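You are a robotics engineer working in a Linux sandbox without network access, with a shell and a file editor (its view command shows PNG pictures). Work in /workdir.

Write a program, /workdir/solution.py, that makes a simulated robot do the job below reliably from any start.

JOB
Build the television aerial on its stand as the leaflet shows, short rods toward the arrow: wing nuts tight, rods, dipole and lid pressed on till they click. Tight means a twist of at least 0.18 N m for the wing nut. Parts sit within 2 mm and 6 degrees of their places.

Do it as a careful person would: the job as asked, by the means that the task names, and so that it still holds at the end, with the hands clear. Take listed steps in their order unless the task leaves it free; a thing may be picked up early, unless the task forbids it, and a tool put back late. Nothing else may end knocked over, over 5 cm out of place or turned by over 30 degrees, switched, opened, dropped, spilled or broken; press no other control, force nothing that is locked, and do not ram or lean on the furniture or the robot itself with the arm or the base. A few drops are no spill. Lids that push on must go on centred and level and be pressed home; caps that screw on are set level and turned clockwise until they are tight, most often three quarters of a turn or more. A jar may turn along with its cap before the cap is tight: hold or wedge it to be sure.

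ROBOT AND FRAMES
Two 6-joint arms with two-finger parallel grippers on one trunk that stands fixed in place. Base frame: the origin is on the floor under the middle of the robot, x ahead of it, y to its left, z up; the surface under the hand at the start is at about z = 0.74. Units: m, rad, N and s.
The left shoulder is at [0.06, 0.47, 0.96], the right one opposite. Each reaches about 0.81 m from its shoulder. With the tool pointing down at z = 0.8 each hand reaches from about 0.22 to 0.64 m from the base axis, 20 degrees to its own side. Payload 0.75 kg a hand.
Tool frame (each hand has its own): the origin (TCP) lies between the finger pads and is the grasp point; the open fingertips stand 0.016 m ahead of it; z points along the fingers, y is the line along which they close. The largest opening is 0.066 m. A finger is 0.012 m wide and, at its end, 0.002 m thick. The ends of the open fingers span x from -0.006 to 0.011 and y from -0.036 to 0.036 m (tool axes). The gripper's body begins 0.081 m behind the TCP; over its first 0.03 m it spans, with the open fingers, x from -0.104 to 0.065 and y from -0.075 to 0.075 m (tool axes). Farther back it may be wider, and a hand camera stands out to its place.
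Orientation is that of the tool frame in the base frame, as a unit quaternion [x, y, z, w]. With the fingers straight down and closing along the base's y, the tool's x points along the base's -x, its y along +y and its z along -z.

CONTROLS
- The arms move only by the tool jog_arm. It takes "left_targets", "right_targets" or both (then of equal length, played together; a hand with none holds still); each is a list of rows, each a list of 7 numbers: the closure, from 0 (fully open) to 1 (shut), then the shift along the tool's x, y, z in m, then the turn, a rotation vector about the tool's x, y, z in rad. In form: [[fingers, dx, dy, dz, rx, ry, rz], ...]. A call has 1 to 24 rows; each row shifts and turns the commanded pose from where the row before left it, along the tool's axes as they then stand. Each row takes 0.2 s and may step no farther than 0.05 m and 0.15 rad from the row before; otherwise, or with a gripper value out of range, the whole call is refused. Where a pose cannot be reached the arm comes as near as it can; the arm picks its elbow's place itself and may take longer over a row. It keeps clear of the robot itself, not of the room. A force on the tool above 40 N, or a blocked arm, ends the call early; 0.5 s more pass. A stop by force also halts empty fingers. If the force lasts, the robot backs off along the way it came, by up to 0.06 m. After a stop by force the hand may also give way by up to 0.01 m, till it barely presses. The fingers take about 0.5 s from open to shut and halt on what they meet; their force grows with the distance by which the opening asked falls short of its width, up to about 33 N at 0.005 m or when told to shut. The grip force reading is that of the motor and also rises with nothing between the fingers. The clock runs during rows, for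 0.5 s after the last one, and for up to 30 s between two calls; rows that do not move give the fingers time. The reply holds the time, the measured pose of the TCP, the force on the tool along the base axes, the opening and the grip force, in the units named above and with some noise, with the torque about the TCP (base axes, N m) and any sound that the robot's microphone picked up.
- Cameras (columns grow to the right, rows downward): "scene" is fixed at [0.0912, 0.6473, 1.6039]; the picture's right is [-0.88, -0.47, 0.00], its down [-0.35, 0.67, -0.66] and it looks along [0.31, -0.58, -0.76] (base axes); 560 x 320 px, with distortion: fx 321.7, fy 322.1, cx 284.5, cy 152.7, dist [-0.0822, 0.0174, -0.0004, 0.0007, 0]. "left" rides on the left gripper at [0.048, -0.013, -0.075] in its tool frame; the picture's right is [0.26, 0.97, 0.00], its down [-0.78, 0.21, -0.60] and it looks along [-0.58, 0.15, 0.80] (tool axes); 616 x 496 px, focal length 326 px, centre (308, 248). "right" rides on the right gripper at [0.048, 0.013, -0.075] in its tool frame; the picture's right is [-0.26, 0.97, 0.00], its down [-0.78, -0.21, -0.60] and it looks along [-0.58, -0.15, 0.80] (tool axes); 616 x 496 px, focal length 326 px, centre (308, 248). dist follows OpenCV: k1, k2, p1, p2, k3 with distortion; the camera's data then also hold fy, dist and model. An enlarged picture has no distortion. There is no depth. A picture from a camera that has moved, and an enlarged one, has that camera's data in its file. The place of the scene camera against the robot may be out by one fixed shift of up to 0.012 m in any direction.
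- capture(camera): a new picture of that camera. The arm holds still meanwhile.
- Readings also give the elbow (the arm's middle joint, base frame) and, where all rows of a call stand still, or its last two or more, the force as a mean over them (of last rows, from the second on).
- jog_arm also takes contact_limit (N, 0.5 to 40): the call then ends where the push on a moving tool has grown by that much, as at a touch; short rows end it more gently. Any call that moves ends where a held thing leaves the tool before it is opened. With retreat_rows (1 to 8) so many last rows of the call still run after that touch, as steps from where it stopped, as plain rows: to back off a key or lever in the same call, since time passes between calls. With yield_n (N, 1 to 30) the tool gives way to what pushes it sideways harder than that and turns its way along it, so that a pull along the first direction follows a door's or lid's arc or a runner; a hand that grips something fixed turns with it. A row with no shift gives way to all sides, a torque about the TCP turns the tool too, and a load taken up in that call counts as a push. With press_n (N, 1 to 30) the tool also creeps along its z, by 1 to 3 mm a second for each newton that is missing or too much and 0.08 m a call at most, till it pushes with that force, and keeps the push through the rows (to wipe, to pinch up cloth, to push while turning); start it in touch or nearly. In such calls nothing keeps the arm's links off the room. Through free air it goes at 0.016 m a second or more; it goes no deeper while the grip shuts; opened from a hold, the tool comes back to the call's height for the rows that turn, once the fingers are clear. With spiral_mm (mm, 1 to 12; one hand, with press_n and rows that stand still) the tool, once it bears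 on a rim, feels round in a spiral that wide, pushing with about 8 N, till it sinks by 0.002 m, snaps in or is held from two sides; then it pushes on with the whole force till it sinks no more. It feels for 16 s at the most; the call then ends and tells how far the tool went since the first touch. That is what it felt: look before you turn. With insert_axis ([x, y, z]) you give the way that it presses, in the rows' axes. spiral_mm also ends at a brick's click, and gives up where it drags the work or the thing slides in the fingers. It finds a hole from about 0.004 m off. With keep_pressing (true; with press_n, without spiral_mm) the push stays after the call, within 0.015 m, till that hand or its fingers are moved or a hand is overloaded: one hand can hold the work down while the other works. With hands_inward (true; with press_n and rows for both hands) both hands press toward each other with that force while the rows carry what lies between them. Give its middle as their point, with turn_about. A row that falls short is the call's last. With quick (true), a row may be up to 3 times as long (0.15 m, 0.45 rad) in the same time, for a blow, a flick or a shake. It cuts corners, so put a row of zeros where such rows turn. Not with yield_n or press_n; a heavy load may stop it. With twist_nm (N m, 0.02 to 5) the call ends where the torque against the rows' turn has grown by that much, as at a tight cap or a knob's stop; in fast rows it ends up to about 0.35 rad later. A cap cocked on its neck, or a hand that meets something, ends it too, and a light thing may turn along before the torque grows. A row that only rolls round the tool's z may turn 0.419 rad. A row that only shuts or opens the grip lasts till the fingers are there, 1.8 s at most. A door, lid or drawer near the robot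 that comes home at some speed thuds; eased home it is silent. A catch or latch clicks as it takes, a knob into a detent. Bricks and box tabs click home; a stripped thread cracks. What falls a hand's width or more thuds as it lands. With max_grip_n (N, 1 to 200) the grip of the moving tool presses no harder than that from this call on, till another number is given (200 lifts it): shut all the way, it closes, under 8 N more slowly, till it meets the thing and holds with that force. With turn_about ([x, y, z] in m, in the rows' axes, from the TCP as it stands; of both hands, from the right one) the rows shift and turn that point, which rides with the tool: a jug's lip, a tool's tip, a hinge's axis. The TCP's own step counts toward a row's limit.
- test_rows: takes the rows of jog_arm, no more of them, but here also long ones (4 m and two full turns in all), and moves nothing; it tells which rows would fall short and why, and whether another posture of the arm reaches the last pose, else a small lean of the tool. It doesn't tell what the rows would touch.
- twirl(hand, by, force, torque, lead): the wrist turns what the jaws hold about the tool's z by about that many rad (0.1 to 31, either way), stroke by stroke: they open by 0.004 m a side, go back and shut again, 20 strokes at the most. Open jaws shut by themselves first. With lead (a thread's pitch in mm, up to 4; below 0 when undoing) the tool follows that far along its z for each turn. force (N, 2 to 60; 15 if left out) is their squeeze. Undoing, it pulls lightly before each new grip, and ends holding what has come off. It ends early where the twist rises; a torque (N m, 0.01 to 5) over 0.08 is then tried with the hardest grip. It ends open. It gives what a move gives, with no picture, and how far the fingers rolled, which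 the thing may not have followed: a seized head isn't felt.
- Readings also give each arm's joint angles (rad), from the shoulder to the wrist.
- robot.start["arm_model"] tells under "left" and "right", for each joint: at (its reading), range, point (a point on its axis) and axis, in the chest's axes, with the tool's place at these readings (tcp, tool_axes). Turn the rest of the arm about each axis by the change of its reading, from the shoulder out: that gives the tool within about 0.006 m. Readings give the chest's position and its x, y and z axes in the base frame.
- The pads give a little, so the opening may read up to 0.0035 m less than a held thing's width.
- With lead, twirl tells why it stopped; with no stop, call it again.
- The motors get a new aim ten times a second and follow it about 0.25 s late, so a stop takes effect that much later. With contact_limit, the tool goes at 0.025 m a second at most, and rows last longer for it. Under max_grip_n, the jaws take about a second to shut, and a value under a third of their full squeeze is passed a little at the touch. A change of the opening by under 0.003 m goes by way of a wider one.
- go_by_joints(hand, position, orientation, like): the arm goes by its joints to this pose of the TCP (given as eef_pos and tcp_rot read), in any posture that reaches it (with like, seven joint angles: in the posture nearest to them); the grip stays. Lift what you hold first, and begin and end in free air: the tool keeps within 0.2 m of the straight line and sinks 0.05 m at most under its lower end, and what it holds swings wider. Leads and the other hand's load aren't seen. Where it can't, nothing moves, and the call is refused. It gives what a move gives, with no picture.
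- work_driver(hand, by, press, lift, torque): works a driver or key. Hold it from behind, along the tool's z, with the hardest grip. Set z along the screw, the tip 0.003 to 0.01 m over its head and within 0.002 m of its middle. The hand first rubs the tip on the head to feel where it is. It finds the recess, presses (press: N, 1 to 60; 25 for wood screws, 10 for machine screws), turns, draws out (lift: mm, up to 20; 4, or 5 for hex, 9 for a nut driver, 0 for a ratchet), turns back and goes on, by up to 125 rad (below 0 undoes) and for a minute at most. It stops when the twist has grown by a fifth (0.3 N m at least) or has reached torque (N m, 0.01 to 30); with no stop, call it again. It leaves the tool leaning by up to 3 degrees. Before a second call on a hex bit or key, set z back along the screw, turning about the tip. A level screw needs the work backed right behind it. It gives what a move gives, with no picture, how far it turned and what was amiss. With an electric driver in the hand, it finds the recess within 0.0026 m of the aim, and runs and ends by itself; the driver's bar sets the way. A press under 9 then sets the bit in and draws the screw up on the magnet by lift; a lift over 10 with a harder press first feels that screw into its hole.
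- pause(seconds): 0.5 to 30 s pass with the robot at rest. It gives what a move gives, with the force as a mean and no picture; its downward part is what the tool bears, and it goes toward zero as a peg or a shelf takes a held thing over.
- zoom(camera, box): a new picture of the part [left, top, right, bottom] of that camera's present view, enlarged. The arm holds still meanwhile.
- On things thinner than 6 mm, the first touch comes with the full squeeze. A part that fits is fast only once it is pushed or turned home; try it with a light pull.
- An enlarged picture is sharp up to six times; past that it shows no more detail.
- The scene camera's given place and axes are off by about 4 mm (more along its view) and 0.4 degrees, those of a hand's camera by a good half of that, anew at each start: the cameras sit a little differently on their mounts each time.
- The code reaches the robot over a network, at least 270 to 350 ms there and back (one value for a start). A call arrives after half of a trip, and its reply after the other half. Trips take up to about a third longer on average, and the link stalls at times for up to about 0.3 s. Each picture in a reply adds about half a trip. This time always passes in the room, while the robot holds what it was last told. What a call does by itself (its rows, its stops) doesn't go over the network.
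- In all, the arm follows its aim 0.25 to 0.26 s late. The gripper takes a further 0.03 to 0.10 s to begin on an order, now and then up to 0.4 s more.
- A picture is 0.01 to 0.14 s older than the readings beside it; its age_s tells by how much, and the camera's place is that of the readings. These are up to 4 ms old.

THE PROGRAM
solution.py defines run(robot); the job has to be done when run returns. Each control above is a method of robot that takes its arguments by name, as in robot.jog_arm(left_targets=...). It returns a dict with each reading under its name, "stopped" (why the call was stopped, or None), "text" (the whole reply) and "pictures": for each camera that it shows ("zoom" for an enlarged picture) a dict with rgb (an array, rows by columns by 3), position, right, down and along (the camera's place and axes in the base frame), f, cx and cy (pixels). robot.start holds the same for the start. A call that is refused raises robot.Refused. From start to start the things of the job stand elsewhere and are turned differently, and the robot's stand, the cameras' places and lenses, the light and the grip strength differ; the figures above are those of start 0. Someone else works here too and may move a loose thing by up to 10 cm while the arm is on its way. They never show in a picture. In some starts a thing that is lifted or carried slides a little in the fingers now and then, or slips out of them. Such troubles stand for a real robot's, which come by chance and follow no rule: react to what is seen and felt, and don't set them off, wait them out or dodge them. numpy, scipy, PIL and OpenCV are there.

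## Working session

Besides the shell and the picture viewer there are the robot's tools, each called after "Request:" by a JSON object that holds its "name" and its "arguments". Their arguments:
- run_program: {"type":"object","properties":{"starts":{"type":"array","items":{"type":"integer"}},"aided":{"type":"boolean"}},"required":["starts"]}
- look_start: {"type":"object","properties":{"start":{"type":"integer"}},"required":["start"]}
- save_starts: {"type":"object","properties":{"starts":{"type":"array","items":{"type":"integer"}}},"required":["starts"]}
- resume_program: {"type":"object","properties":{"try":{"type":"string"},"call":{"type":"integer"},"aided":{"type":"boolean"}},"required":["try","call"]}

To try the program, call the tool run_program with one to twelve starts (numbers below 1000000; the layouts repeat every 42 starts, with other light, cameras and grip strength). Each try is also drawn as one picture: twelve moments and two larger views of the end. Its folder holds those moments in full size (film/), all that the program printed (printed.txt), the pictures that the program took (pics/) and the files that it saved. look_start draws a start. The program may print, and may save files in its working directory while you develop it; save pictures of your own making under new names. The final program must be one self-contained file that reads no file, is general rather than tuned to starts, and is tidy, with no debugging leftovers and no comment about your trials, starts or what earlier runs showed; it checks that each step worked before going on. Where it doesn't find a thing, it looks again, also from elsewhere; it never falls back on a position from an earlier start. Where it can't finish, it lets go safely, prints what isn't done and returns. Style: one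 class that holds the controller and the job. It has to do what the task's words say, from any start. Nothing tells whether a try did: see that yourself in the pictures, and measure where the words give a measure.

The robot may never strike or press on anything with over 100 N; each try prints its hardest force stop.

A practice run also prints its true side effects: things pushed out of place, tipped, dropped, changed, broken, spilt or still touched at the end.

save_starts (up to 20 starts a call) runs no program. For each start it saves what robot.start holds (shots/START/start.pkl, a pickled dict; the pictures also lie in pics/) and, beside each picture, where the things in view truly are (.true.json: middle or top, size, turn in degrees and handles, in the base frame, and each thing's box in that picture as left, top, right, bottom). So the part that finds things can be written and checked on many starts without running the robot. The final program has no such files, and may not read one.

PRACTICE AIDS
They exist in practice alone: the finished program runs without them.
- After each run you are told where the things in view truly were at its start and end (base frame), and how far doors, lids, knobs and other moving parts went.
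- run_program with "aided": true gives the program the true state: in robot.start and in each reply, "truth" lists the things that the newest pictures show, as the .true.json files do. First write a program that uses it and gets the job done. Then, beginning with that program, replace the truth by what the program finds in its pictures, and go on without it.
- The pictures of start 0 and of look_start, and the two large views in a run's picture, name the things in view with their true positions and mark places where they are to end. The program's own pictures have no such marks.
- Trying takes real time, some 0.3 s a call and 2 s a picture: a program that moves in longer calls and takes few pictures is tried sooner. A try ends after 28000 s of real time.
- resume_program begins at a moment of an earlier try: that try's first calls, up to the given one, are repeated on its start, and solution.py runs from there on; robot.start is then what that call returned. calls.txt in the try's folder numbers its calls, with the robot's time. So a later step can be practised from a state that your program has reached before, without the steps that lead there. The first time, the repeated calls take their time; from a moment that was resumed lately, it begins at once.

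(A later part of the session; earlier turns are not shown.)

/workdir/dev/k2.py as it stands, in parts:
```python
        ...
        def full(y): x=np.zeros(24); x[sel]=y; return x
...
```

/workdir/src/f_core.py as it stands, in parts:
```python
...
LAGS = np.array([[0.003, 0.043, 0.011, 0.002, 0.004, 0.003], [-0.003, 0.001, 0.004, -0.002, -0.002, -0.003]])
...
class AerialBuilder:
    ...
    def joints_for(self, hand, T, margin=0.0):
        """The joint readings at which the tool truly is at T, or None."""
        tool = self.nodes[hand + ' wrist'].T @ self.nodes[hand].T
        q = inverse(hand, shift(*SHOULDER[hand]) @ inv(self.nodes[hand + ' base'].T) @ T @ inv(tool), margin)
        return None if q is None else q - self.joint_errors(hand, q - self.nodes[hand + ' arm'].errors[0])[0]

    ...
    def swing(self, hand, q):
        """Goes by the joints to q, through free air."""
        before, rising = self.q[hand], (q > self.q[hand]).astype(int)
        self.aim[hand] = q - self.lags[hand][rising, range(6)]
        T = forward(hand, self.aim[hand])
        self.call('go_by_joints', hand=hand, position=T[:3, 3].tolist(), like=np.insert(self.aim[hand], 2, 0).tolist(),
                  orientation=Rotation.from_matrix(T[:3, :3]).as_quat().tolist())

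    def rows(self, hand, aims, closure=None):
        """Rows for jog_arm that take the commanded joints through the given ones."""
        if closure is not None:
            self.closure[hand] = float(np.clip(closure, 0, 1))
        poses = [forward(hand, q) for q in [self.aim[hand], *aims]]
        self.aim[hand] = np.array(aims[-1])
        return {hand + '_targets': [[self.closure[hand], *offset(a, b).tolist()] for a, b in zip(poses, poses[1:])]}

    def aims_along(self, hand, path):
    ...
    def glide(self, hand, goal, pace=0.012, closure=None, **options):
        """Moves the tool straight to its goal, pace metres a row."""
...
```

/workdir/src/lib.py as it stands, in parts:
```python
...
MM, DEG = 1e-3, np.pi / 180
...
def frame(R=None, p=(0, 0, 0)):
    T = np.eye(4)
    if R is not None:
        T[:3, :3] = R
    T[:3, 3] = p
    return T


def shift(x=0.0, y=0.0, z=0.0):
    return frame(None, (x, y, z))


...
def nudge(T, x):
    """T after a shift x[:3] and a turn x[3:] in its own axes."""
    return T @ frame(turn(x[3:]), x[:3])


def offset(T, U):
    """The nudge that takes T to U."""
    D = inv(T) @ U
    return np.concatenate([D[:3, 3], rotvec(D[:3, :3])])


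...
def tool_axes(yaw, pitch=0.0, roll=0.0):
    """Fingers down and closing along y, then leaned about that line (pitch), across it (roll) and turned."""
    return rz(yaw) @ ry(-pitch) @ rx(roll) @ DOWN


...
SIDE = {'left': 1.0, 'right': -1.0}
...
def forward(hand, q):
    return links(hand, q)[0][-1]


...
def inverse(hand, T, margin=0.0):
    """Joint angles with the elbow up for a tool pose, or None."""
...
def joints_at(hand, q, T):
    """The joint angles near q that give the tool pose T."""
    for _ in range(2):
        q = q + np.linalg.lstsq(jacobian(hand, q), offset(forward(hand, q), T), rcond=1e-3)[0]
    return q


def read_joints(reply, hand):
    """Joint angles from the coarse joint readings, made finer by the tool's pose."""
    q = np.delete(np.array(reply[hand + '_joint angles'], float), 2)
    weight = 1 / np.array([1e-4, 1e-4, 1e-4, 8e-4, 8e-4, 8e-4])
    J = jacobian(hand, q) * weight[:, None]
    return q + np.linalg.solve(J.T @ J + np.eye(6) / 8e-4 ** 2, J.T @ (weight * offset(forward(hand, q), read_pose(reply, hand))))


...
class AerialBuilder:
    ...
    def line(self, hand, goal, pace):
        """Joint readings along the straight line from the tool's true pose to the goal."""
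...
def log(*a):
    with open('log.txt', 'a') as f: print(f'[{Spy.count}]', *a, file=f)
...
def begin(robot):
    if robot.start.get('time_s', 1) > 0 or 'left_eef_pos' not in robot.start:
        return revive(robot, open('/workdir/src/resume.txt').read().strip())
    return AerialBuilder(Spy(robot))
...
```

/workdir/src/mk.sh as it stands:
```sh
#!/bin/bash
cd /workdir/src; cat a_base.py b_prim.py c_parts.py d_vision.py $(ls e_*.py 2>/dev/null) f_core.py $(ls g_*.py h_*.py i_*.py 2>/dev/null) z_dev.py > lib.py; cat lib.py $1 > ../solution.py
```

```bash
cd /workdir/tmp; python - <<'EOF'
exec(open('/workdir/src/lib.py').read())
import glob
np.set_printoptions(precision=1,suppress=True,linewidth=200)
T0 = frame(tool_axes(-0.3, 0.15), [0.46, 0.12, 0.94])
for f in sorted(glob.glob('/workdir/runs/013*/log.pkl'))[:3]:
    o=pickle.load(open(f,'rb')); print(f)
    for m,tag,lag,r in o:
        if tag=='end': print(f'{m:8s}',offset(T0,forward('left',read_joints(r,'left')))*1e3,lag*1e3,r['left_force'])
EOF
```

```text
/workdir/runs/013_start1/log.pkl
one      [ 1.8 -0.1  2.4 -0.5 11.5  6.1] [-0.5  4.8 -0.5  4.8  6.2 -7.6] [2.0, -1.6, 3.4]
one      [0.7 0.2 2.7 0.  9.5 4.5] [-1.6  6.8 -3.2  4.5  4.8 -7.1] [1.2, -2.0, 2.1]
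one      [ 0.5  0.4  2.6  0.9 10.7  1.7] [-2.7  7.8 -5.2  6.   6.5 -5.9] [1.1, -1.8, 2.1]
one      [ 1.1  0.6  3.5 -0.4 13.   3.9] [-2.7  8.1 -3.   5.8  6.5 -7.9] [2.6, -3.0, 2.3]
one      [ 1.   0.5  4.  -0.5 11.8  4.3] [-2.3  8.6 -1.8  5.1  4.  -7.6] [2.5, -2.1, 2.3]
one      [ 0.6  0.4  3.5  0.2 10.8  4. ] [-2.5  8.8 -4.   5.4  4.7 -7.7] [2.3, -1.8, 1.8]
one      [-0.4  0.   1.4  0.5 10.3  2.8] [ -2.5   9.8 -13.2   5.6  12.4  -7. ] [2.5, -1.4, 2.4]
one      [ 0.7  0.5  3.8 -0.1 12.3  3.8] [-2.8  9.5 -4.6  5.8  5.9 -7.9] [2.2, -1.8, 2.0]
one      [-1.6 -0.4  2.5  0.9  9.5  4. ] [ -2.9  15.1 -19.1   5.7  12.   -8.7] [1.1, -2.1, 2.1]
one      [-0.2  0.2  5.4 -0.4 13.1  2.6] [ -3.2  15.6 -10.1   5.9   6.2  -7.2] [1.7, -1.4, 2.0]
four     [-0.1  0.8  5.6 -3.6 12.3  1.4] [-2.9 15.  -8.2  2.6  5.7 -4.6] [2.3, -1.9, 1.9]
four     [ 1.   0.9  6.8 -5.  15.4  3.8] [-2.5 15.  -3.8  2.5  4.7 -6.2] [2.6, -3.0, 3.1]
four     [-0.3  0.3  5.  -3.2 12.2  3.5] [ -2.3  15.4 -11.    2.8   7.9  -6.4] [1.8, -2.1, 2.4]
four     [ 1.5  0.5  7.2 -4.9 15.4  2.4] [-1.4 14.7 -1.7  2.4  2.9 -3.6] [2.4, -1.7, 1.9]
four     [ 1.5  0.5  7.6 -5.3 14.7  2.7] [-1.2 14.8 -0.5  1.7  1.3 -3.5] [2.3, -2.8, 1.9]
four     [ 1.1  0.3  6.7 -4.6 13.8  2.6] [-1.1 14.6 -3.4  1.9  3.2 -3.5] [2.1, -2.2, 3.2]
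four     [ 1.5  0.3  6.7 -5.6 15.8  4.8] [-0.7 14.8 -3.6  1.9  5.3 -5.3] [2.5, -2.3, 2.4]
four     [ 1.5  0.3  7.3 -4.5 14.   4.7] [-0.9 13.8  0.3  2.1  0.4 -5.3] [2.3, -2.5, 1.4]
four     [ 2.1  0.5  7.6 -5.7 16.   2.9] [-0.8 13.5  2.   1.8  1.4 -3.2] [2.4, -3.1, 2.2]
four     [ 2.   0.3  7.8 -5.2 15.2  4. ] [-0.6 13.8  2.   1.8  0.1 -4.1] [2.2, -2.0, 2.5]
/workdir/runs/013_start2/log.pkl
twenty   [ 1.3  0.3  4.  -0.8 11.6  2.6] [-1.7  7.7 -0.4  4.7  3.3 -5.2] [1.0, -0.5, 2.3]
twenty   [ 1.   0.4  3.2 -2.3 13.7  2.5] [-1.8  9.7 -6.6  4.4 10.2 -5.3] [1.9, -1.4, 3.2]
twenty   [ 0.3  0.4  2.4 -3.6 12.3 -0.2] [ -1.6  10.4 -10.9   2.5  12.9  -2.1] [1.8, -0.7, 2.6]
twenty   [ 0.6  0.3  2.3 -6.2 14.1  2.7] [ -0.5  11.6 -13.    0.8  16.8  -3.5] [2.1, -1.2, 2.7]
twenty   [ 0.7  0.4  2.  -6.3 15.2  2.5] [ -0.8  11.7 -14.3   1.2  18.9  -3.7] [1.6, -1.4, 1.7]
twenty   [-1.1  0.2 -1.  -5.2 12.1  2.8] [ -1.2  12.4 -26.2   1.1  26.8  -5.3] [-0.6, 0.2, 2.3]
twenty   [ 0.2  0.7  1.8 -6.9 15.7  2.1] [ -1.5  13.1 -17.8   1.   21.7  -4.1] [1.7, -2.0, 1.2]
twenty   [-0.5  0.2 -0.7 -7.6 15.8  2.4] [ -0.6  14.1 -28.1   0.5  31.4  -4. ] [0.8, -0.2, 1.2]
twenty   [-0.3  1.2 -0.1 -8.7 18.2  1.5] [ -2.3  14.4 -26.9   0.7  32.6  -4.7] [0.6, -0.5, 1.7]
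twenty   [-1.2  0.9 -0.9 -6.7 15.3  2.1] [ -2.6  14.6 -30.    1.4  32.   -6.1] [2.4, -2.0, 2.1]
ease     [ 0.1  1.3  0.9 -8.4 19.9  2.2] [ -2.6  15.1 -24.6   1.7  31.   -5.8] [1.9, -2.0, 2.4]
ease     [-1.5  0.7 -1.5 -6.7 15.1  3.2] [ -2.4  15.1 -32.8   1.2  34.   -7. ] [2.1, -2.2, 1.9]
ease     [-1.   0.8  0.1 -7.6 16.   2.6] [ -2.2  15.7 -28.4   0.7  30.3  -5.7] [2.8, -2.0, 2.3]
ease     [-0.8  0.7  0.3 -7.4 16.6  0.4] [ -2.   15.8 -27.8   1.2  29.9  -3.5] [0.7, -1.7, 1.9]
ease     [-0.4  0.2  0.9 -7.8 17.   3.4] [ -0.8  16.4 -26.7   0.8  28.9  -5. ] [1.7, -1.9, 1.6]
ease     [-1.1  1.2  0.8 -7.2 16.5  0.7] [ -3.4  16.6 -27.6   1.5  28.7  -5.2] [0.7, -0.2, 1.5]
ease     [-0.9  0.   0.1 -7.  16.   4. ] [ -1.1  16.6 -29.9   1.2  30.7  -6.2] [1.8, -1.3, 1.4]
ease     [-1.7 -0.4 -0.7 -6.4 13.8  2.2] [ -0.6  17.6 -34.4   0.7  32.   -4. ] [0.6, -1.9, 2.6]
ease     [-0.6  0.2  1.7 -7.7 17.1  4.2] [ -1.1  18.1 -27.1   0.9  27.6  -6.1] [1.6, -1.7, 2.5]
ease     [-1.   0.1  1.2 -7.3 16.4  2. ] [ -1.3  18.4 -29.4   1.1  28.9  -4.2] [2.6, -2.2, 1.9]
/workdir/runs/013_start3/log.pkl
limit    [ 1.6  1.   3.  -7.7  9.5  0.4] [ 0.4  5.2  1.  -3.   5.8  1.2] [1.4, -1.0, 2.0]
limit    [ 1.1  0.7  2.4 -6.9  8.5  1.3] [ 0.4  5.8 -2.1 -2.7  7.   0. ] [1.5, -0.9, 2.0]
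limit    [ 1.8  0.5  3.4 -7.3 10.   1.7] [ 1.   6.2  0.6 -2.4  5.5  0.4] [0.2, -0.8, 2.3]
limit    [ 0.6  0.3  2.  -6.9  7.6  3.1] [ 0.9  7.2 -5.8 -3.1  8.6 -1.2] [0.1, -0.9, 2.0]
limit    [ 0.3  0.2  2.7 -7.   7.5  2.6] [ 0.9  9.3 -7.4 -3.3  8.  -0.7] [0.0, -0.3, 2.6]
limit    [ 1.3  0.5  4.2 -8.5 10.7  1.8] [ 0.8  9.8 -3.  -3.3  6.6  0.4] [1.7, -0.9, 2.8]
limit    [ 1.9  0.6  5.6 -9.  12.5  2.9] [ 0.9 10.4  0.8 -3.   4.1 -0.5] [0.9, -0.7, 1.4]
limit    [ 0.6 -0.2  3.6 -6.7  8.7  3.2] [ 1.3 10.6 -6.4 -2.5  6.7 -1. ] [1.5, -1.8, 2.1]
limit    [ 0.6  0.3  4.1 -7.3  9.5  1.4] [ 0.4 11.  -5.8 -2.6  6.5  0.1] [1.7, -1.0, 1.6]
limit    [ 0.6  0.1  4.2 -7.3  9.2  2.6] [ 0.8 11.4 -6.  -2.8  6.3 -0.7] [1.0, -0.6, 2.4]
slowtail [ 0.6  0.1  4.6 -7.  10.   2.9] [ 0.6 12.3 -6.4 -2.2  6.2 -1.3] [0.3, -1.1, 1.1]
slowtail [ 0.4  0.4  4.9 -8.4  9.7  3.1] [ 0.3 12.9 -6.4 -3.6  5.9 -1.3] [0.9, -1.0, 1.4]
slowtail [-0.4 -0.2  4.4 -7.2  9.1  2.9] [  0.6  15.2 -12.4  -2.7   8.6  -1.4] [0.3, -0.6, 1.0]
slowtail [-1.  -0.3  4.4 -7.4  8.2  2.9] [  0.5  17.1 -15.9  -3.2   9.5  -1.4] [0.2, -1.1, 1.7]
slowtail [-0.3 -0.   5.3 -9.  10.7  2.6] [  0.5  17.2 -13.   -3.6   9.4  -0.8] [0.5, -2.0, 2.3]
slowtail [-0.8 -0.3  4.7 -7.6  9.7  2.8] [  0.4  17.7 -16.   -2.7  10.3  -1.5] [0.4, -1.3, 1.6]
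slowtail [-0.6 -0.2  5.7 -8.5 10.   3.1] [  0.5  18.5 -13.9  -3.5   8.3  -1.3] [1.0, -1.4, 1.4]
slowtail [-0.4  0.2  6.2 -8.6 11.5  2.6] [ -0.4  19.  -13.   -2.9   8.1  -1.8] [0.4, -0.6, 1.8]
slowtail [-1.7  0.   4.9 -7.7  9.5  2.1] [ -0.9  20.2 -20.1  -2.7  11.6  -2.2] [-0.2, 0.4, 1.9]
slowtail [-1.   0.2  6.  -8.8 11.4  2.4] [ -0.7  20.8 -17.2  -2.9  10.4  -2. ] [0.8, -1.2, 1.9]
```

```bash
cd /workdir/src && python - <<'EOF'
s=open('f_core.py').read()
s=s.replace('''        poses = [forward(hand, q) for q in [self.aim[hand], *aims]]
        self.aim[hand] = np.array(aims[-1])
        return {hand + '_targets': [[self.closure[hand], *offset(a, b).tolist()] for a, b in zip(poses, poses[1:])]}
''','''        rows, T = [], forward(hand, self.aim[hand])
        for q in aims:
            step = offset(T, forward(hand, q)).round(4)
            rows.append([self.closure[hand], *step.tolist()])
            T = nudge(T, step)
        self.aim[hand] = joints_at(hand, np.array(aims[-1]), T)
        return {hand + '_targets': rows}
''')
open('f_core.py','w').write(s)
EOF
cat > t4.py <<'EOF'
def run(robot):
    b = begin(robot); out = []; rng = np.random.default_rng(1)
    for h, T0 in (('left', frame(tool_axes(-0.3, 0.15), [0.46, 0.12, 0.95])), ('left', frame(tool_axes(1., 0.), [0.42, 0.3, 0.93])), ('right', frame(tool_axes(0.8, 0.3), [0.5, -0.15, 0.94])), ('right', frame(tool_axes(-1, 0.), [0.33, -0.35, 0.9]))):
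        b.swing(h, inverse(h, shift(z=0.03) @ T0))
        for rep in range(6):
            b.glide(h, shift(z=0.035) @ T0, 0.02); out.append((h, 'up', b.q[h].copy(), b.aim[h].copy(), None, b.reply))
            for z in (15, 10, 6, 3, 1, 1, 1, -4):
                G = shift(*rng.normal(0, 0.001, 2), z * MM) @ T0
                b.lags[h] = LAGS.mean(0) + (LAGS - LAGS.mean(0)) * np.r_[rng.uniform(0, 1.5), rng.uniform(.9, 1.1), rng.uniform(0, 1.5, 4)]
                b.glide(h, G); out.append((h, z, b.q[h].copy(), b.aim[h].copy(), b.joints_for(h, G), b.reply))
        b.swing(h, inverse(h, frame(tool_axes(0), [0.35, 0.42 * SIDE[h], 1.05])))
    pickle.dump(out, open('log.pkl', 'wb'))
EOF
./mk.sh t4.py
```

```text
(no output)
```

Request:
{"name": "run_program", "arguments": {"starts": [2,5]}}

```text
start 2: the program ran to its end; ended at 275 s after 224 calls; force stops 0; side effects: none; picture: runs/014_start2/film.png
truly, at the start (base frame, m): aerial stand middle [0.46, 0.115, 0.803], turned -90.0 degrees; aerial boom middle [0.285, 0.113, 0.761], turned -90.0 degrees; boom clamp middle [0.337, 0.207, 0.753], turned -95.0 degrees; reflector bracket middle [0.355, 0.33, 0.793], turned -90.0 degrees; balun board middle [0.585, 0.104, 0.757], turned -14.0 degrees; wing nut middle [0.542, 0.171, 0.756], turned -105.0 degrees; wing nut middle [0.588, 0.338, 0.756], turned 28.0 degrees; wing nut middle [0.416, 0.372, 0.756], turned 33.0 degrees; folded dipole middle [0.355, -0.03, 0.761], turned 0.0 degrees; dipole lid middle [0.578, -0.057, 0.759], turned -175.0 degrees; reflector rod middle [0.406, 0.58, 0.751], turned -90.0 degrees; reflector rod middle [0.466, 0.525, 0.758], turned 96.0 degrees; reflector rod middle [0.445, 0.441, 0.758], turned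 -90.0 degrees; long director rod middle [0.34, -0.211, 0.758], turned -90.0 degrees; long director rod middle [0.614, -0.214, 0.751], turned -3.0 degrees; medium director rod middle [0.36, -0.251, 0.758], turned -94.0 degrees
truly, at the end (base frame, m): aerial stand middle [0.46, 0.115, 0.803], turned -90.0 degrees; aerial boom middle [0.285, 0.113, 0.761], turned -90.0 degrees; boom clamp middle [0.337, 0.207, 0.753], turned -95.0 degrees; reflector bracket middle [0.355, 0.33, 0.793], turned -90.0 degrees; balun board middle [0.585, 0.104, 0.757], turned -14.0 degrees; wing nut middle [0.542, 0.171, 0.756], turned -105.0 degrees; wing nut middle [0.588, 0.338, 0.756], turned 28.0 degrees; wing nut middle [0.416, 0.372, 0.756], turned 33.0 degrees; folded dipole middle [0.355, -0.03, 0.761], turned 0.0 degrees; dipole lid middle [0.578, -0.057, 0.759], turned -175.0 degrees; reflector rod middle [0.406, 0.58, 0.751], turned -90.0 degrees; reflector rod middle [0.466, 0.525, 0.758], turned 96.0 degrees; reflector rod middle [0.445, 0.441, 0.758], turned -90.0 degrees; long director rod middle [0.34, -0.211, 0.758], turned -90.0 degrees; long director rod middle [0.614, -0.214, 0.751], turned -3.0 degrees; medium director rod middle [0.36, -0.251, 0.758], turned -94.0 degrees

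start 5: the program ran to its end; ended at 270 s after 224 calls; force stops 0; side effects: none; picture: runs/014_start5/film.png
truly, at the start (base frame, m): aerial stand middle [0.46, 0.015, 0.803], turned -90.0 degrees; aerial boom middle [0.285, 0.013, 0.761], turned -90.0 degrees; boom clamp middle [0.542, 0.095, 0.753], turned -77.0 degrees; reflector bracket middle [0.355, 0.231, 0.793], turned -90.0 degrees; balun board middle [0.576, -0.063, 0.757], turned 146.0 degrees; wing nut middle [0.372, 0.05, 0.756], turned 38.0 degrees; wing nut middle [0.513, 0.28, 0.756], turned -81.0 degrees; wing nut middle [0.543, 0.463, 0.756], turned 4.0 degrees; folded dipole middle [0.355, -0.13, 0.761], turned 0.0 degrees; dipole lid middle [0.397, -0.505, 0.752], turned -150.0 degrees; reflector rod middle [0.445, 0.435, 0.758], turned -90.0 degrees; reflector rod middle [0.445, 0.388, 0.758], turned -90.0 degrees; reflector rod middle [0.445, 0.341, 0.758], turned -90.0 degrees; long director rod middle [0.314, -0.471, 0.751], turned 176.0 degrees; long director rod middle [0.575, -0.406, 0.758], turned -93.0 degrees; medium director rod middle [0.553, -0.268, 0.758], turned -83.0 degrees
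truly, at the end (base frame, m): aerial stand middle [0.46, 0.015, 0.803], turned -90.0 degrees; aerial boom middle [0.285, 0.013, 0.761], turned -90.0 degrees; boom clamp middle [0.542, 0.095, 0.753], turned -77.0 degrees; reflector bracket middle [0.355, 0.231, 0.793], turned -90.0 degrees; balun board middle [0.576, -0.063, 0.757], turned 146.0 degrees; wing nut middle [0.372, 0.05, 0.756], turned 38.0 degrees; wing nut middle [0.513, 0.28, 0.756], turned -81.0 degrees; wing nut middle [0.543, 0.463, 0.756], turned 4.0 degrees; folded dipole middle [0.355, -0.13, 0.761], turned 0.0 degrees; dipole lid middle [0.397, -0.505, 0.752], turned -150.0 degrees; reflector rod middle [0.445, 0.435, 0.758], turned -90.0 degrees; reflector rod middle [0.445, 0.388, 0.758], turned -90.0 degrees; reflector rod middle [0.445, 0.341, 0.758], turned -90.0 degrees; long director rod middle [0.314, -0.471, 0.751], turned 176.0 degrees; long director rod middle [0.575, -0.406, 0.758], turned -93.0 degrees; medium director rod middle [0.553, -0.268, 0.758], turned -83.0 degrees
```

```bash
cd /workdir/tmp; rm -f a.png; python - <<'EOF'
exec(open('/workdir/src/lib.py').read())
import glob
np.set_printoptions(precision=1,suppress=True,linewidth=200)
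im=np.full((600,1800,3),255,np.uint8)
for fi,f in enumerate(sorted(glob.glob('/workdir/runs/014*/log.pkl'))):
    o=pickle.load(open(f,'rb'))
    for i in range(1,len(o)):
        if i%54==0: continue
        dq=(o[i][2]-o[i-1][2])*1e3; lag=(o[i][2]-o[i][3])*1e3
        for j in range(6):
            x=int(150+300*j+np.clip(dq[j],-24,24)*6); y=int(150+300*fi-(lag[j]-(22 if j==1 else 0))*(4 if j==1 else 7))
            cv2.circle(im,(x,y),2,[(255,0,0),(0,160,0),(0,0,255),(0,160,200)][i//54],-1)
    for j in range(6):
        cv2.line(im,(300*j,150+300*fi),(300*j+300,150+300*fi),(0,0,0)); cv2.line(im,(300*j+150,0),(300*j+150,600),(0,0,0))
        for k in (-10,-5,5,10): cv2.line(im,(300*j+145,150+300*fi+k*(4 if j==1 else 7)),(300*j+155,150+300*fi+k*(4 if j==1 else 7)),(0,0,0))
cv2.imwrite('a.png',im)
EOF
```

```text
(no output)
```

View /workdir/tmp/a.png

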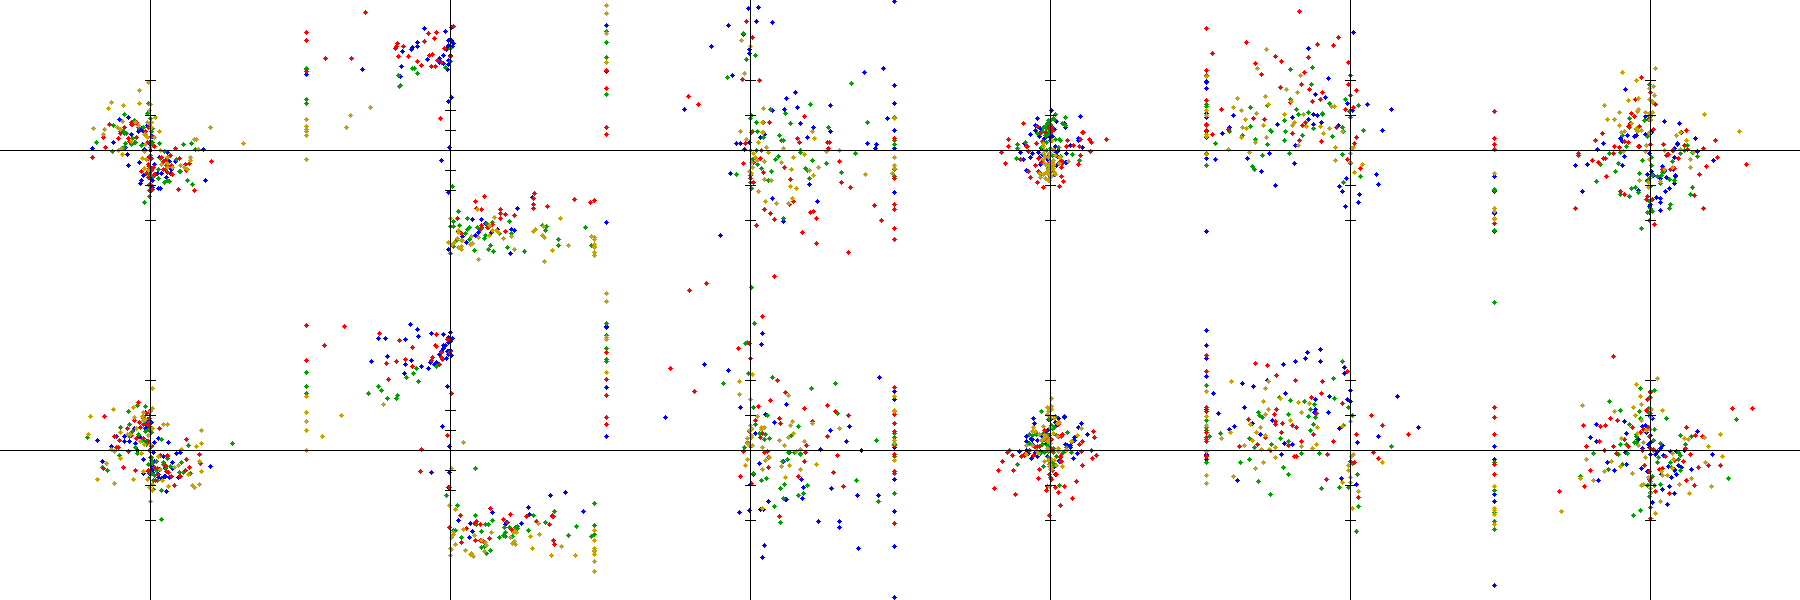

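```bash
cd /workdir; ls; ls src; cat src/mk.sh; wc -l src/*.py; cat src/a_base.py
```

```text
dev
pics
runs
shots
solution.py
src
start0
stitch.py
tmp
a_base.py
b_prim.py
c_parts.py
d_vision.py
f_core.py
lib.py
mk.sh
sheet.py
t1.py
t2.py
t3.py
t4.py
tcommon.py
z_dev.py
#!/bin/bash
cd /workdir/src; cat a_base.py b_prim.py c_parts.py d_vision.py $(ls e_*.py 2>/dev/null) f_core.py $(ls g_*.py h_*.py i_*.py 2>/dev/null) z_dev.py > lib.py; cat lib.py $1 > ../solution.py
  195 src/a_base.py
   85 src/b_prim.py
   81 src/c_parts.py
  188 src/d_vision.py
  253 src/f_core.py
  870 src/lib.py
   16 src/sheet.py
   53 src/t1.py
   12 src/t2.py
   27 src/t3.py
   12 src/t4.py
   71 src/tcommon.py
   68 src/z_dev.py
 1931 total
"""Builds the television aerial on its stand, in the order of the leaflet.

The parts are found in the hand cameras' pictures by fitting their edges. One Kalman filter keeps the poses of all
parts together with the errors of both arms, so that each picture also tells where the hand truly is.
"""
import math
from types import SimpleNamespace as Rec

import cv2
import numpy as np
from scipy.spatial.transform import Rotation

# ---------------------------------------------------------------- frames
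MM, DEG = 1e-3, np.pi / 180
UP = np.array([0.0, 0.0, 1.0])
DOWN = np.diag([-1.0, 1.0, -1.0])


def rx(a):
    c, s = math.cos(a), math.sin(a)
    return np.array([[1, 0, 0], [0, c, -s], [0, s, c]])


def ry(a):
    c, s = math.cos(a), math.sin(a)
    return np.array([[c, 0, s], [0, 1, 0], [-s, 0, c]])


def rz(a):
    c, s = math.cos(a), math.sin(a)
    return np.array([[c, -s, 0], [s, c, 0], [0, 0, 1]])


def turn(vector):
    return cv2.Rodrigues(np.array(vector, float))[0]


def rotvec(R):
    v = np.array([R[2, 1] - R[1, 2], R[0, 2] - R[2, 0], R[1, 0] - R[0, 1]]) / 2
    s, c = math.sqrt(v @ v), (R[0, 0] + R[1, 1] + R[2, 2] - 1) / 2
    if c < -0.9:
        return Rotation.from_matrix(R).as_rotvec()
    return v * (math.atan2(s, c) / s) if s > 1e-12 else v


def frame(R=None, p=(0, 0, 0)):
    T = np.eye(4)
    if R is not None:
        T[:3, :3] = R
    T[:3, 3] = p
    return T


def shift(x=0.0, y=0.0, z=0.0):
    return frame(None, (x, y, z))


def inv(T):
    return frame(T[:3, :3].T, -T[:3, :3].T @ T[:3, 3])


def norm(v):
    return float(np.linalg.norm(v))


def unit(v):
    return np.asarray(v, float) / norm(v)


def move(T, points):
    return points @ T[:3, :3].T + T[:3, 3]


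def nudge(T, x):
    """T after a shift x[:3] and a turn x[3:] in its own axes."""
    return T @ frame(turn(x[3:]), x[:3])


def offset(T, U):
    """The nudge that takes T to U."""
    D = inv(T) @ U
    return np.concatenate([D[:3, 3], rotvec(D[:3, :3])])


def adjoint(T):
    """Carries a nudge of a frame over to the frame that lies at T in it."""
    R, (x, y, z) = T[:3, :3].T, T[:3, 3]
    A = np.zeros((6, 6))
    A[:3, :3] = A[3:, 3:] = R
    A[:3, 3:] = R @ np.array([[0, z, -y], [-z, 0, x], [y, -x, 0]])
    return A


def spread(*values):
    """Six standard deviations from mm and degrees."""
    return np.array(values, float) * [MM, MM, MM, DEG, DEG, DEG]


def heading(T):
    return math.atan2(T[1, 0] - T[0, 1], T[0, 0] + T[1, 1])


def tilt(T):
    return math.acos(min(1.0, max(-1.0, T[2, 2])))


def wrap(angle, period=2 * np.pi):
    return (angle + period / 2) % period - period / 2


def tool_axes(yaw, pitch=0.0, roll=0.0):
    """Fingers down and closing along y, then leaned about that line (pitch), across it (roll) and turned."""
    return rz(yaw) @ ry(-pitch) @ rx(roll) @ DOWN


# ---------------------------------------------------------------- the arms
HANDS = ('left', 'right')
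OTHER = {'left': 'right', 'right': 'left'}
SIDE = {'left': 1.0, 'right': -1.0}
SHOULDER = {hand: np.array([0.06, 0.47 * side, 0.96]) for hand, side in SIDE.items()}
LOWEST = np.array([-3.0, -1.75, 0.40, -3.0, 0.25, -2.98])
HIGHEST = np.array([3.0, 1.19, 3.0, 3.0, 2.14, 2.98])
LINKS = ((0, 0, 0), (0, 0, 0), (0.0595, 0, 0.3), (0, 0, 0.2), (0, 0, 0.1), (0, 0, 0.1998))
MASSES = (0.0, 0.8, 0.35, 0.4, 0.1, 0.6)
MASS_PLACES = np.array([(0, 0, 0), (0.02, 0, 0.2), (0, 0, 0.1), (0, 0, 0.05), (0, 0, 0.05), (0, 0, -0.075)])
OPENING = 0.066


def links(hand, q):
    """The frame of each link in the base frame, the tool's last, and the joints' axes."""
    T, frames, axes = frame(None, SHOULDER[hand]), [], []
    for i, link in enumerate(LINKS):
        rolls = i in (0, 3, 5)
        T = T @ frame(rz(-SIDE[hand] * q[i]) if rolls else ry(q[i]), link)
        frames.append(T)
        axes.append(-SIDE[hand] * T[:3, 2] if rolls else T[:3, 1])
    return np.array(frames), np.array(axes)


def forward(hand, q):
    return links(hand, q)[0][-1]


def jacobian(hand, q):
    """The tool's nudge for a turn of each joint."""
    frames, axes = links(hand, q)
    R = frames[-1, :3, :3]
    return np.hstack([np.cross(axes, frames[-1, :3, 3] - frames[:, :3, 3]) @ R, axes @ R]).T


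def gravity_load(hand, q):
    frames, axes = links(hand, q)
    places = np.einsum('kij,kj->ki', frames[:, :3, :3], MASS_PLACES) + frames[:, :3, 3]
    moments = [(np.array(MASSES[i:]) @ (places[i:] - frames[i, :3, 3])) for i in range(6)]
    return (np.cross(moments, -9.8 * UP) * axes).sum(1)


def inverse(hand, T, margin=0.0):
    """Joint angles with the elbow up for a tool pose, or None."""
    x, y, z = T[:3, 3] - 0.1998 * T[:3, 2] - SHOULDER[hand]
    upper, bend = math.hypot(0.0595, 0.3), math.atan2(0.0595, 0.3)
    cosine = (x * x + y * y + z * z - upper ** 2 - 0.09) / (0.6 * upper)
    if abs(cosine) > 1:
        return None
    waist, elbow = math.atan2(y, x), math.acos(cosine)
    shoulder = math.atan2(math.hypot(x, y), z) - math.atan2(0.3 * math.sin(elbow), upper + 0.3 * cosine) - bend
    M, s = (rz(waist) @ ry(shoulder + elbow + bend)).T @ T[:3, :3], -SIDE[hand]
    q = np.array([s * waist, shoulder, elbow + bend, s * math.atan2(M[1, 2], M[0, 2]), tilt(M), s * math.atan2(M[2, 1], -M[2, 0])])
    return q if (q >= LOWEST + margin).all() and (q <= HIGHEST - margin).all() else None


def read_pose(reply, hand):
    return frame(Rotation.from_quat(reply[hand + '_tcp_rot']).as_matrix(), reply[hand + '_eef_pos'])


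def joints_at(hand, q, T):
    """The joint angles near q that give the tool pose T."""
    for _ in range(2):
        q = q + np.linalg.lstsq(jacobian(hand, q), offset(forward(hand, q), T), rcond=1e-3)[0]
    return q


def read_joints(reply, hand):
    """Joint angles from the coarse joint readings, made finer by the tool's pose."""
    q = np.delete(np.array(reply[hand + '_joint angles'], float), 2)
    weight = 1 / np.array([1e-4, 1e-4, 1e-4, 8e-4, 8e-4, 8e-4])
    J = jacobian(hand, q) * weight[:, None]
    return q + np.linalg.solve(J.T @ J + np.eye(6) / 8e-4 ** 2, J.T @ (weight * offset(forward(hand, q), read_pose(reply, hand))))


def camera_pose(picture):
    u, _, v = np.linalg.svd(np.array([picture['right'], picture['down'], picture['along']], float).T)
    return frame(u @ v, picture['position'])
```

```bash
cd /workdir; cat src/b_prim.py src/c_parts.py
```

```text
# ---------------------------------------------------------------- shapes (drawn in mm, kept in m)
AXES = {'z': np.eye(3), 'y': np.eye(3)[:, [0, 2, 1]], 'x': np.eye(3)[:, [1, 2, 0]]}


def edge(a, b, n1, n2, r=0.0, w=1.0):
    return np.concatenate([np.multiply(a, 1e-3), np.multiply(b, 1e-3), n1, n2, [r * 1e-3, w]])


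def prism(poly, lo, hi, axis='z', r=0.0, w=1.0):
    """A convex outline drawn out along an axis, with its edges rounded by r."""
    M, P = AXES[axis], np.array(poly, float)
    D = np.roll(P, -1, 0) - P
    N = np.c_[D[:, 1], -D[:, 0]] / np.linalg.norm(D, axis=1)[:, None]
    N *= np.sign(N[0] @ (P[0] - P.mean(0)))
    B = np.roll(N, 1, 0)
    Q = P - r * (N + B) / (1 + (N * B).sum(1))[:, None]
    at, ez, edges = (lambda p, z: M @ [p[0], p[1], z]), M[:, 2], []
    for i in range(len(P)):
        j, n = (i + 1) % len(P), at(N[i], 0)
        edges += [edge(at(Q[i], lo + r), at(Q[j], lo + r), n, -ez, r, w), edge(at(Q[i], hi - r), at(Q[j], hi - r), n, ez, r, w),
                  edge(at(Q[i], lo + r), at(Q[i], hi - r), n, at(B[i], 0), r, w)]
    planes = [np.append(at(n, 0), n @ p * 1e-3) for n, p in zip(N, P)] + [np.append(ez, hi * 1e-3), np.append(-ez, -lo * 1e-3)]
    corners = np.array([at(p, z) for p in P for z in (lo, hi)]) * 1e-3
    return [Rec(edges=edges if w else [], planes=np.array(planes), corners=corners, slack=0.45e-3 * r + 1e-4)]


def box(x0, x1, y0, y1, z0, z1, r=0.0, w=1.0):
    return prism([(x0, y0), (x1, y0), (x1, y1), (x0, y1)], z0, z1, 'z', r, w)


def loft(low, high, w=1.0):
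    """The solid between two level rectangles, each given as x0, x1, y0, y1, z."""
    A, B = [np.array([[x0, y0, z], [x1, y0, z], [x1, y1, z], [x0, y1, z]], float) for x0, x1, y0, y1, z in (low, high)]
    middle = (A.mean(0) + B.mean(0)) / 2
    outward = lambda n, p: unit(n) * np.sign(n @ (p - middle))
    N = [outward(np.cross(A[(i + 1) % 4] - A[i], B[i] - A[i]), A[i]) for i in range(4)]
    ez, edges = outward(np.array([0, 0, 1.0]), B[0]), []
    for i in range(4):
        j = (i + 1) % 4
        edges += [edge(A[i], A[j], N[i], -ez, 0, w), edge(B[i], B[j], N[i], ez, 0, w), edge(A[i], B[i], N[i], N[i - 1], 0, w)]
    planes = [np.append(n, n @ p * 1e-3) for n, p in zip(N + [ez, -ez], list(A) + [B[0], A[0]])]
    return [Rec(edges=edges if w else [], planes=np.array(planes), corners=np.vstack([A, B]) * 1e-3, slack=1e-4)]


def spokes(axis, n):
    u = unit(np.cross(axis, [0.8, 0.6, 0] if abs(axis[2]) > 0.5 else [0, 0, 1]))
    a = np.arange(n + 1) * 2 * np.pi / n
    return np.outer(np.cos(a), u) + np.outer(np.sin(a), np.cross(axis, u))


def ring(centre, radius, axis=(0, 0, 1), w=1.0, rim=False):
    """A circle on a face, or (rim) the end of a cylinder."""
    axis = np.array(axis, float)
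    S = spokes(axis, 16)
    edges = [edge(centre + 1.013 * radius * a, centre + 1.013 * radius * b, axis, unit(a + b) if rim else axis, 0, w) for a, b in zip(S, S[1:])]
    return [Rec(edges=edges, planes=None)]


def tube(a, b, radius, w=1.0, ends=(1, 1)):
    a, b = np.array(a, float), np.array(b, float)
    d, zero = unit(b - a), np.zeros(3)
    S = spokes(d, 8)[:8]
    planes = [np.append(s, (s @ a + radius) * 1e-3) for s in S] + [np.append(d, d @ b * 1e-3), np.append(-d, -d @ a * 1e-3)]
    out = [Rec(edges=[edge(a, b, zero, zero, radius, w), edge(b, a, zero, zero, radius, w)], planes=np.array(planes),
               corners=np.vstack([a + radius * S, b + radius * S]) * 1e-3, slack=0.1e-3 * radius + 1e-4)]
    for p, n, weight in ((a, -d, ends[0]), (b, d, ends[1])):
        if weight:
            out += ring(p, radius, n, w * weight, True)
    return out


def outline(points, normal=(0, 0, 1), w=1.0):
    return [Rec(edges=[edge(a, b, normal, normal, 0, w) for a, b in zip(points, points[1:] + points[:1])], planes=None)]


def assemble(pieces):
    solids = [p for p in pieces if p.planes is not None]
    planes = np.zeros((len(solids), max([len(p.planes) for p in solids] + [1]), 4))
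    planes[..., 3] = 1.0
    for row, p in zip(planes, solids):
        row[:len(p.planes)] = p.planes - [0, 0, 0, p.slack]
    return Rec(edges=np.array([e for p in pieces for e in p.edges]).reshape(-1, 14), planes=planes, solids=solids,
               corners=np.vstack([p.corners for p in solids]))


def legs(length, height):
    """The two legs of a clip, which straddle the boom."""
    return [p for s in (-1, 1) for p in prism([(s * 11.1, 0), (s * 9.7, 0), (s * 7.9, 1.6), (s * 7.9, height), (s * 11.1, height)],
                                              -length, length, 'x', w=0.6)]


def stud(x, foot, top):
    return tube((x, 0, foot), (x, 0, top - 1), 2.8, ends=(0.5, 0)) + ring((x, 0, top), 2.0, rim=True)


def rod_shape(half):
    return (box(-7, 7, -11.1, 11.1, 9.1, 23, 1.3, w=2) + legs(7, 9.1)
            + tube((0, 11.1, 16), (0, half, 16), 4.85) + tube((0, -11.1, 16), (0, -half, 16), 4.85))


def stand_shape():
    arrow = [(89.6, -9.2), (124.6, -9.2), (124.6, -22.4), (155, 0), (124.6, 22.4), (124.6, 9.2), (89.6, 9.2)]
    return (box(-170, 170, -42.5, 42.5, 0, 8.5, 2) + tube((-10.1, 0, 8.5), (-10.1, 0, 79.8), 12.4, ends=(0.5, 0))
            + box(-50.2, 30, -13.3, 13.3, 79.8, 85.8, 1.8) + stud(-35.1, 85.8, 112) + stud(14.9, 85.8, 112)
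            + outline([(x, y, 8.6) for x, y in arrow]))


def boom_shape():
    holes = [ring((x, 0, 15), 3.35 if abs(x) == 25 else 2.37, w=3) for x in (-125, -68, -25, 25, 70, 125, 180, 235, 290)]
    return box(-279.5, 305.5, -7.5, 7.5, 0, 15) + stud(-265, 15, 28) + sum(holes, [])


def clamp_shape():
    return (box(-38, 38, -11, 11, 9, 12) + box(-38, 38, -11, -7.9, 0, 9) + box(-38, 38, 7.9, 11, 0, 9)
            + ring((25, 0, 12), 3.5) + ring((-25, 0, 12), 3.5))


def nut_shape():
    wing = [(5.3, 0), (12.25, 4.5), (16, 12.2), (14.5, 19), (9.35, 19), (5.3, 9.5)]
    return (tube((0, 0, 0), (0, 0, 9), 7.26) + ring((0, 0, 9), 3.3) + ring((0, 0, 0), 3.3, (0, 0, -1))
            + [p for s in (-1, 1) for p in prism([(s * x, z) for x, z in wing], -1.5, 1.5, 'y')])


def bracket_shape():
    pieces = box(-24.6, 25.4, -7.4, 7.4, 9.5, 13) + ring((-44.5, 0, 13), 3.5, w=2)
    for x0, x1 in ((-55.5, -24.6), (25.4, 43.3)):
        pieces += box(x0, x1, -11, 11, 9.5, 13) + box(x0, x1, -11, -8.1, 0, 9.5) + box(x0, x1, 8.1, 11, 0, 9.5)
    for x, top in STEPS:
        pieces += box(x - 12, x + 12, -7.4, 7.4, top - 12, top) + ring((x, 0, top), 2.4, w=2)
        if top > 25:
            pieces += box(x - 12, x - 7, -7, 7, 13, top - 12)
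    return pieces


def dipole_shape():
    pieces = (box(-22.3, 22.3, -27, 27, 14.8, 22, 2.7) + box(-18.5, 18.5, -23.5, 23.5, 22, 28) + legs(20, 14.8)
              + outline([(14.5, 19.5, 28), (-14.5, 19.5, 28), (-14.5, -19.5, 28), (14.5, -19.5, 28)]))
    for s in (-1, 1):
        bow = [(16.45 * np.cos(a), s * (108 + 16.45 * np.sin(a)), 17.25) for a in np.linspace(0, np.pi, 5)]
        path = [(16.45, s * 27, 17.25)] + bow + [(-16.45, s * 27, 17.25)]
        for a, b in zip(path, path[1:]):
            pieces += tube(a, b, 2.85, ends=(0, 0))
    return pieces


def balun_shape():
    return box(-14, 14, -19, 19, 0, 1.3) + box(-8, 8, -10.6, 10.6, -2, 20, 3.4) + ring((0, 14.2, 1.5), 3) + ring((0, -14.2, 1.5), 3)


def finger_shape(s, apart=0.0):
    """A finger in the tool's frame, on side s and that many mm from the middle."""
    tip, root, knuckle, carrier = [(x0, x1, s * (apart + y0), s * (apart + y1), z) for x0, x1, y0, y1, z in (
        (-1.5, 8.6, 0.2, 1.7, 15.7), (-17.5, 17.5, 4.5, 22.2, -30), (-27, 29, 3, 25, -42), (-33, 29, 4, 25, -62))]
    return loft(tip, root) + loft(root, knuckle, w=0) + loft(knuckle, carrier, w=0)


STEPS = ((-4.5, 25), (19.5, 59), (43.4, 93))
ROD_LENGTHS = {'reflector': 139, 'red': 84, 'yellow': 74, 'green': 64}
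SHAPES = {kind: assemble(pieces) for kind, pieces in {
    'stand': stand_shape(), 'boom': boom_shape(), 'clamp': clamp_shape(), 'nut': nut_shape(), 'bracket': bracket_shape(),
    'dipole': dipole_shape(), 'balun': balun_shape(), 'lid': box(-22, 22, -27, 27, 0, 24, 1),
    **{kind: rod_shape(half) for kind, half in ROD_LENGTHS.items()}}.items()}
FINGERS = {s: assemble(finger_shape(s)) for s in (-1, 1)}
TABLE, MAT = 0.740, 0.747
```

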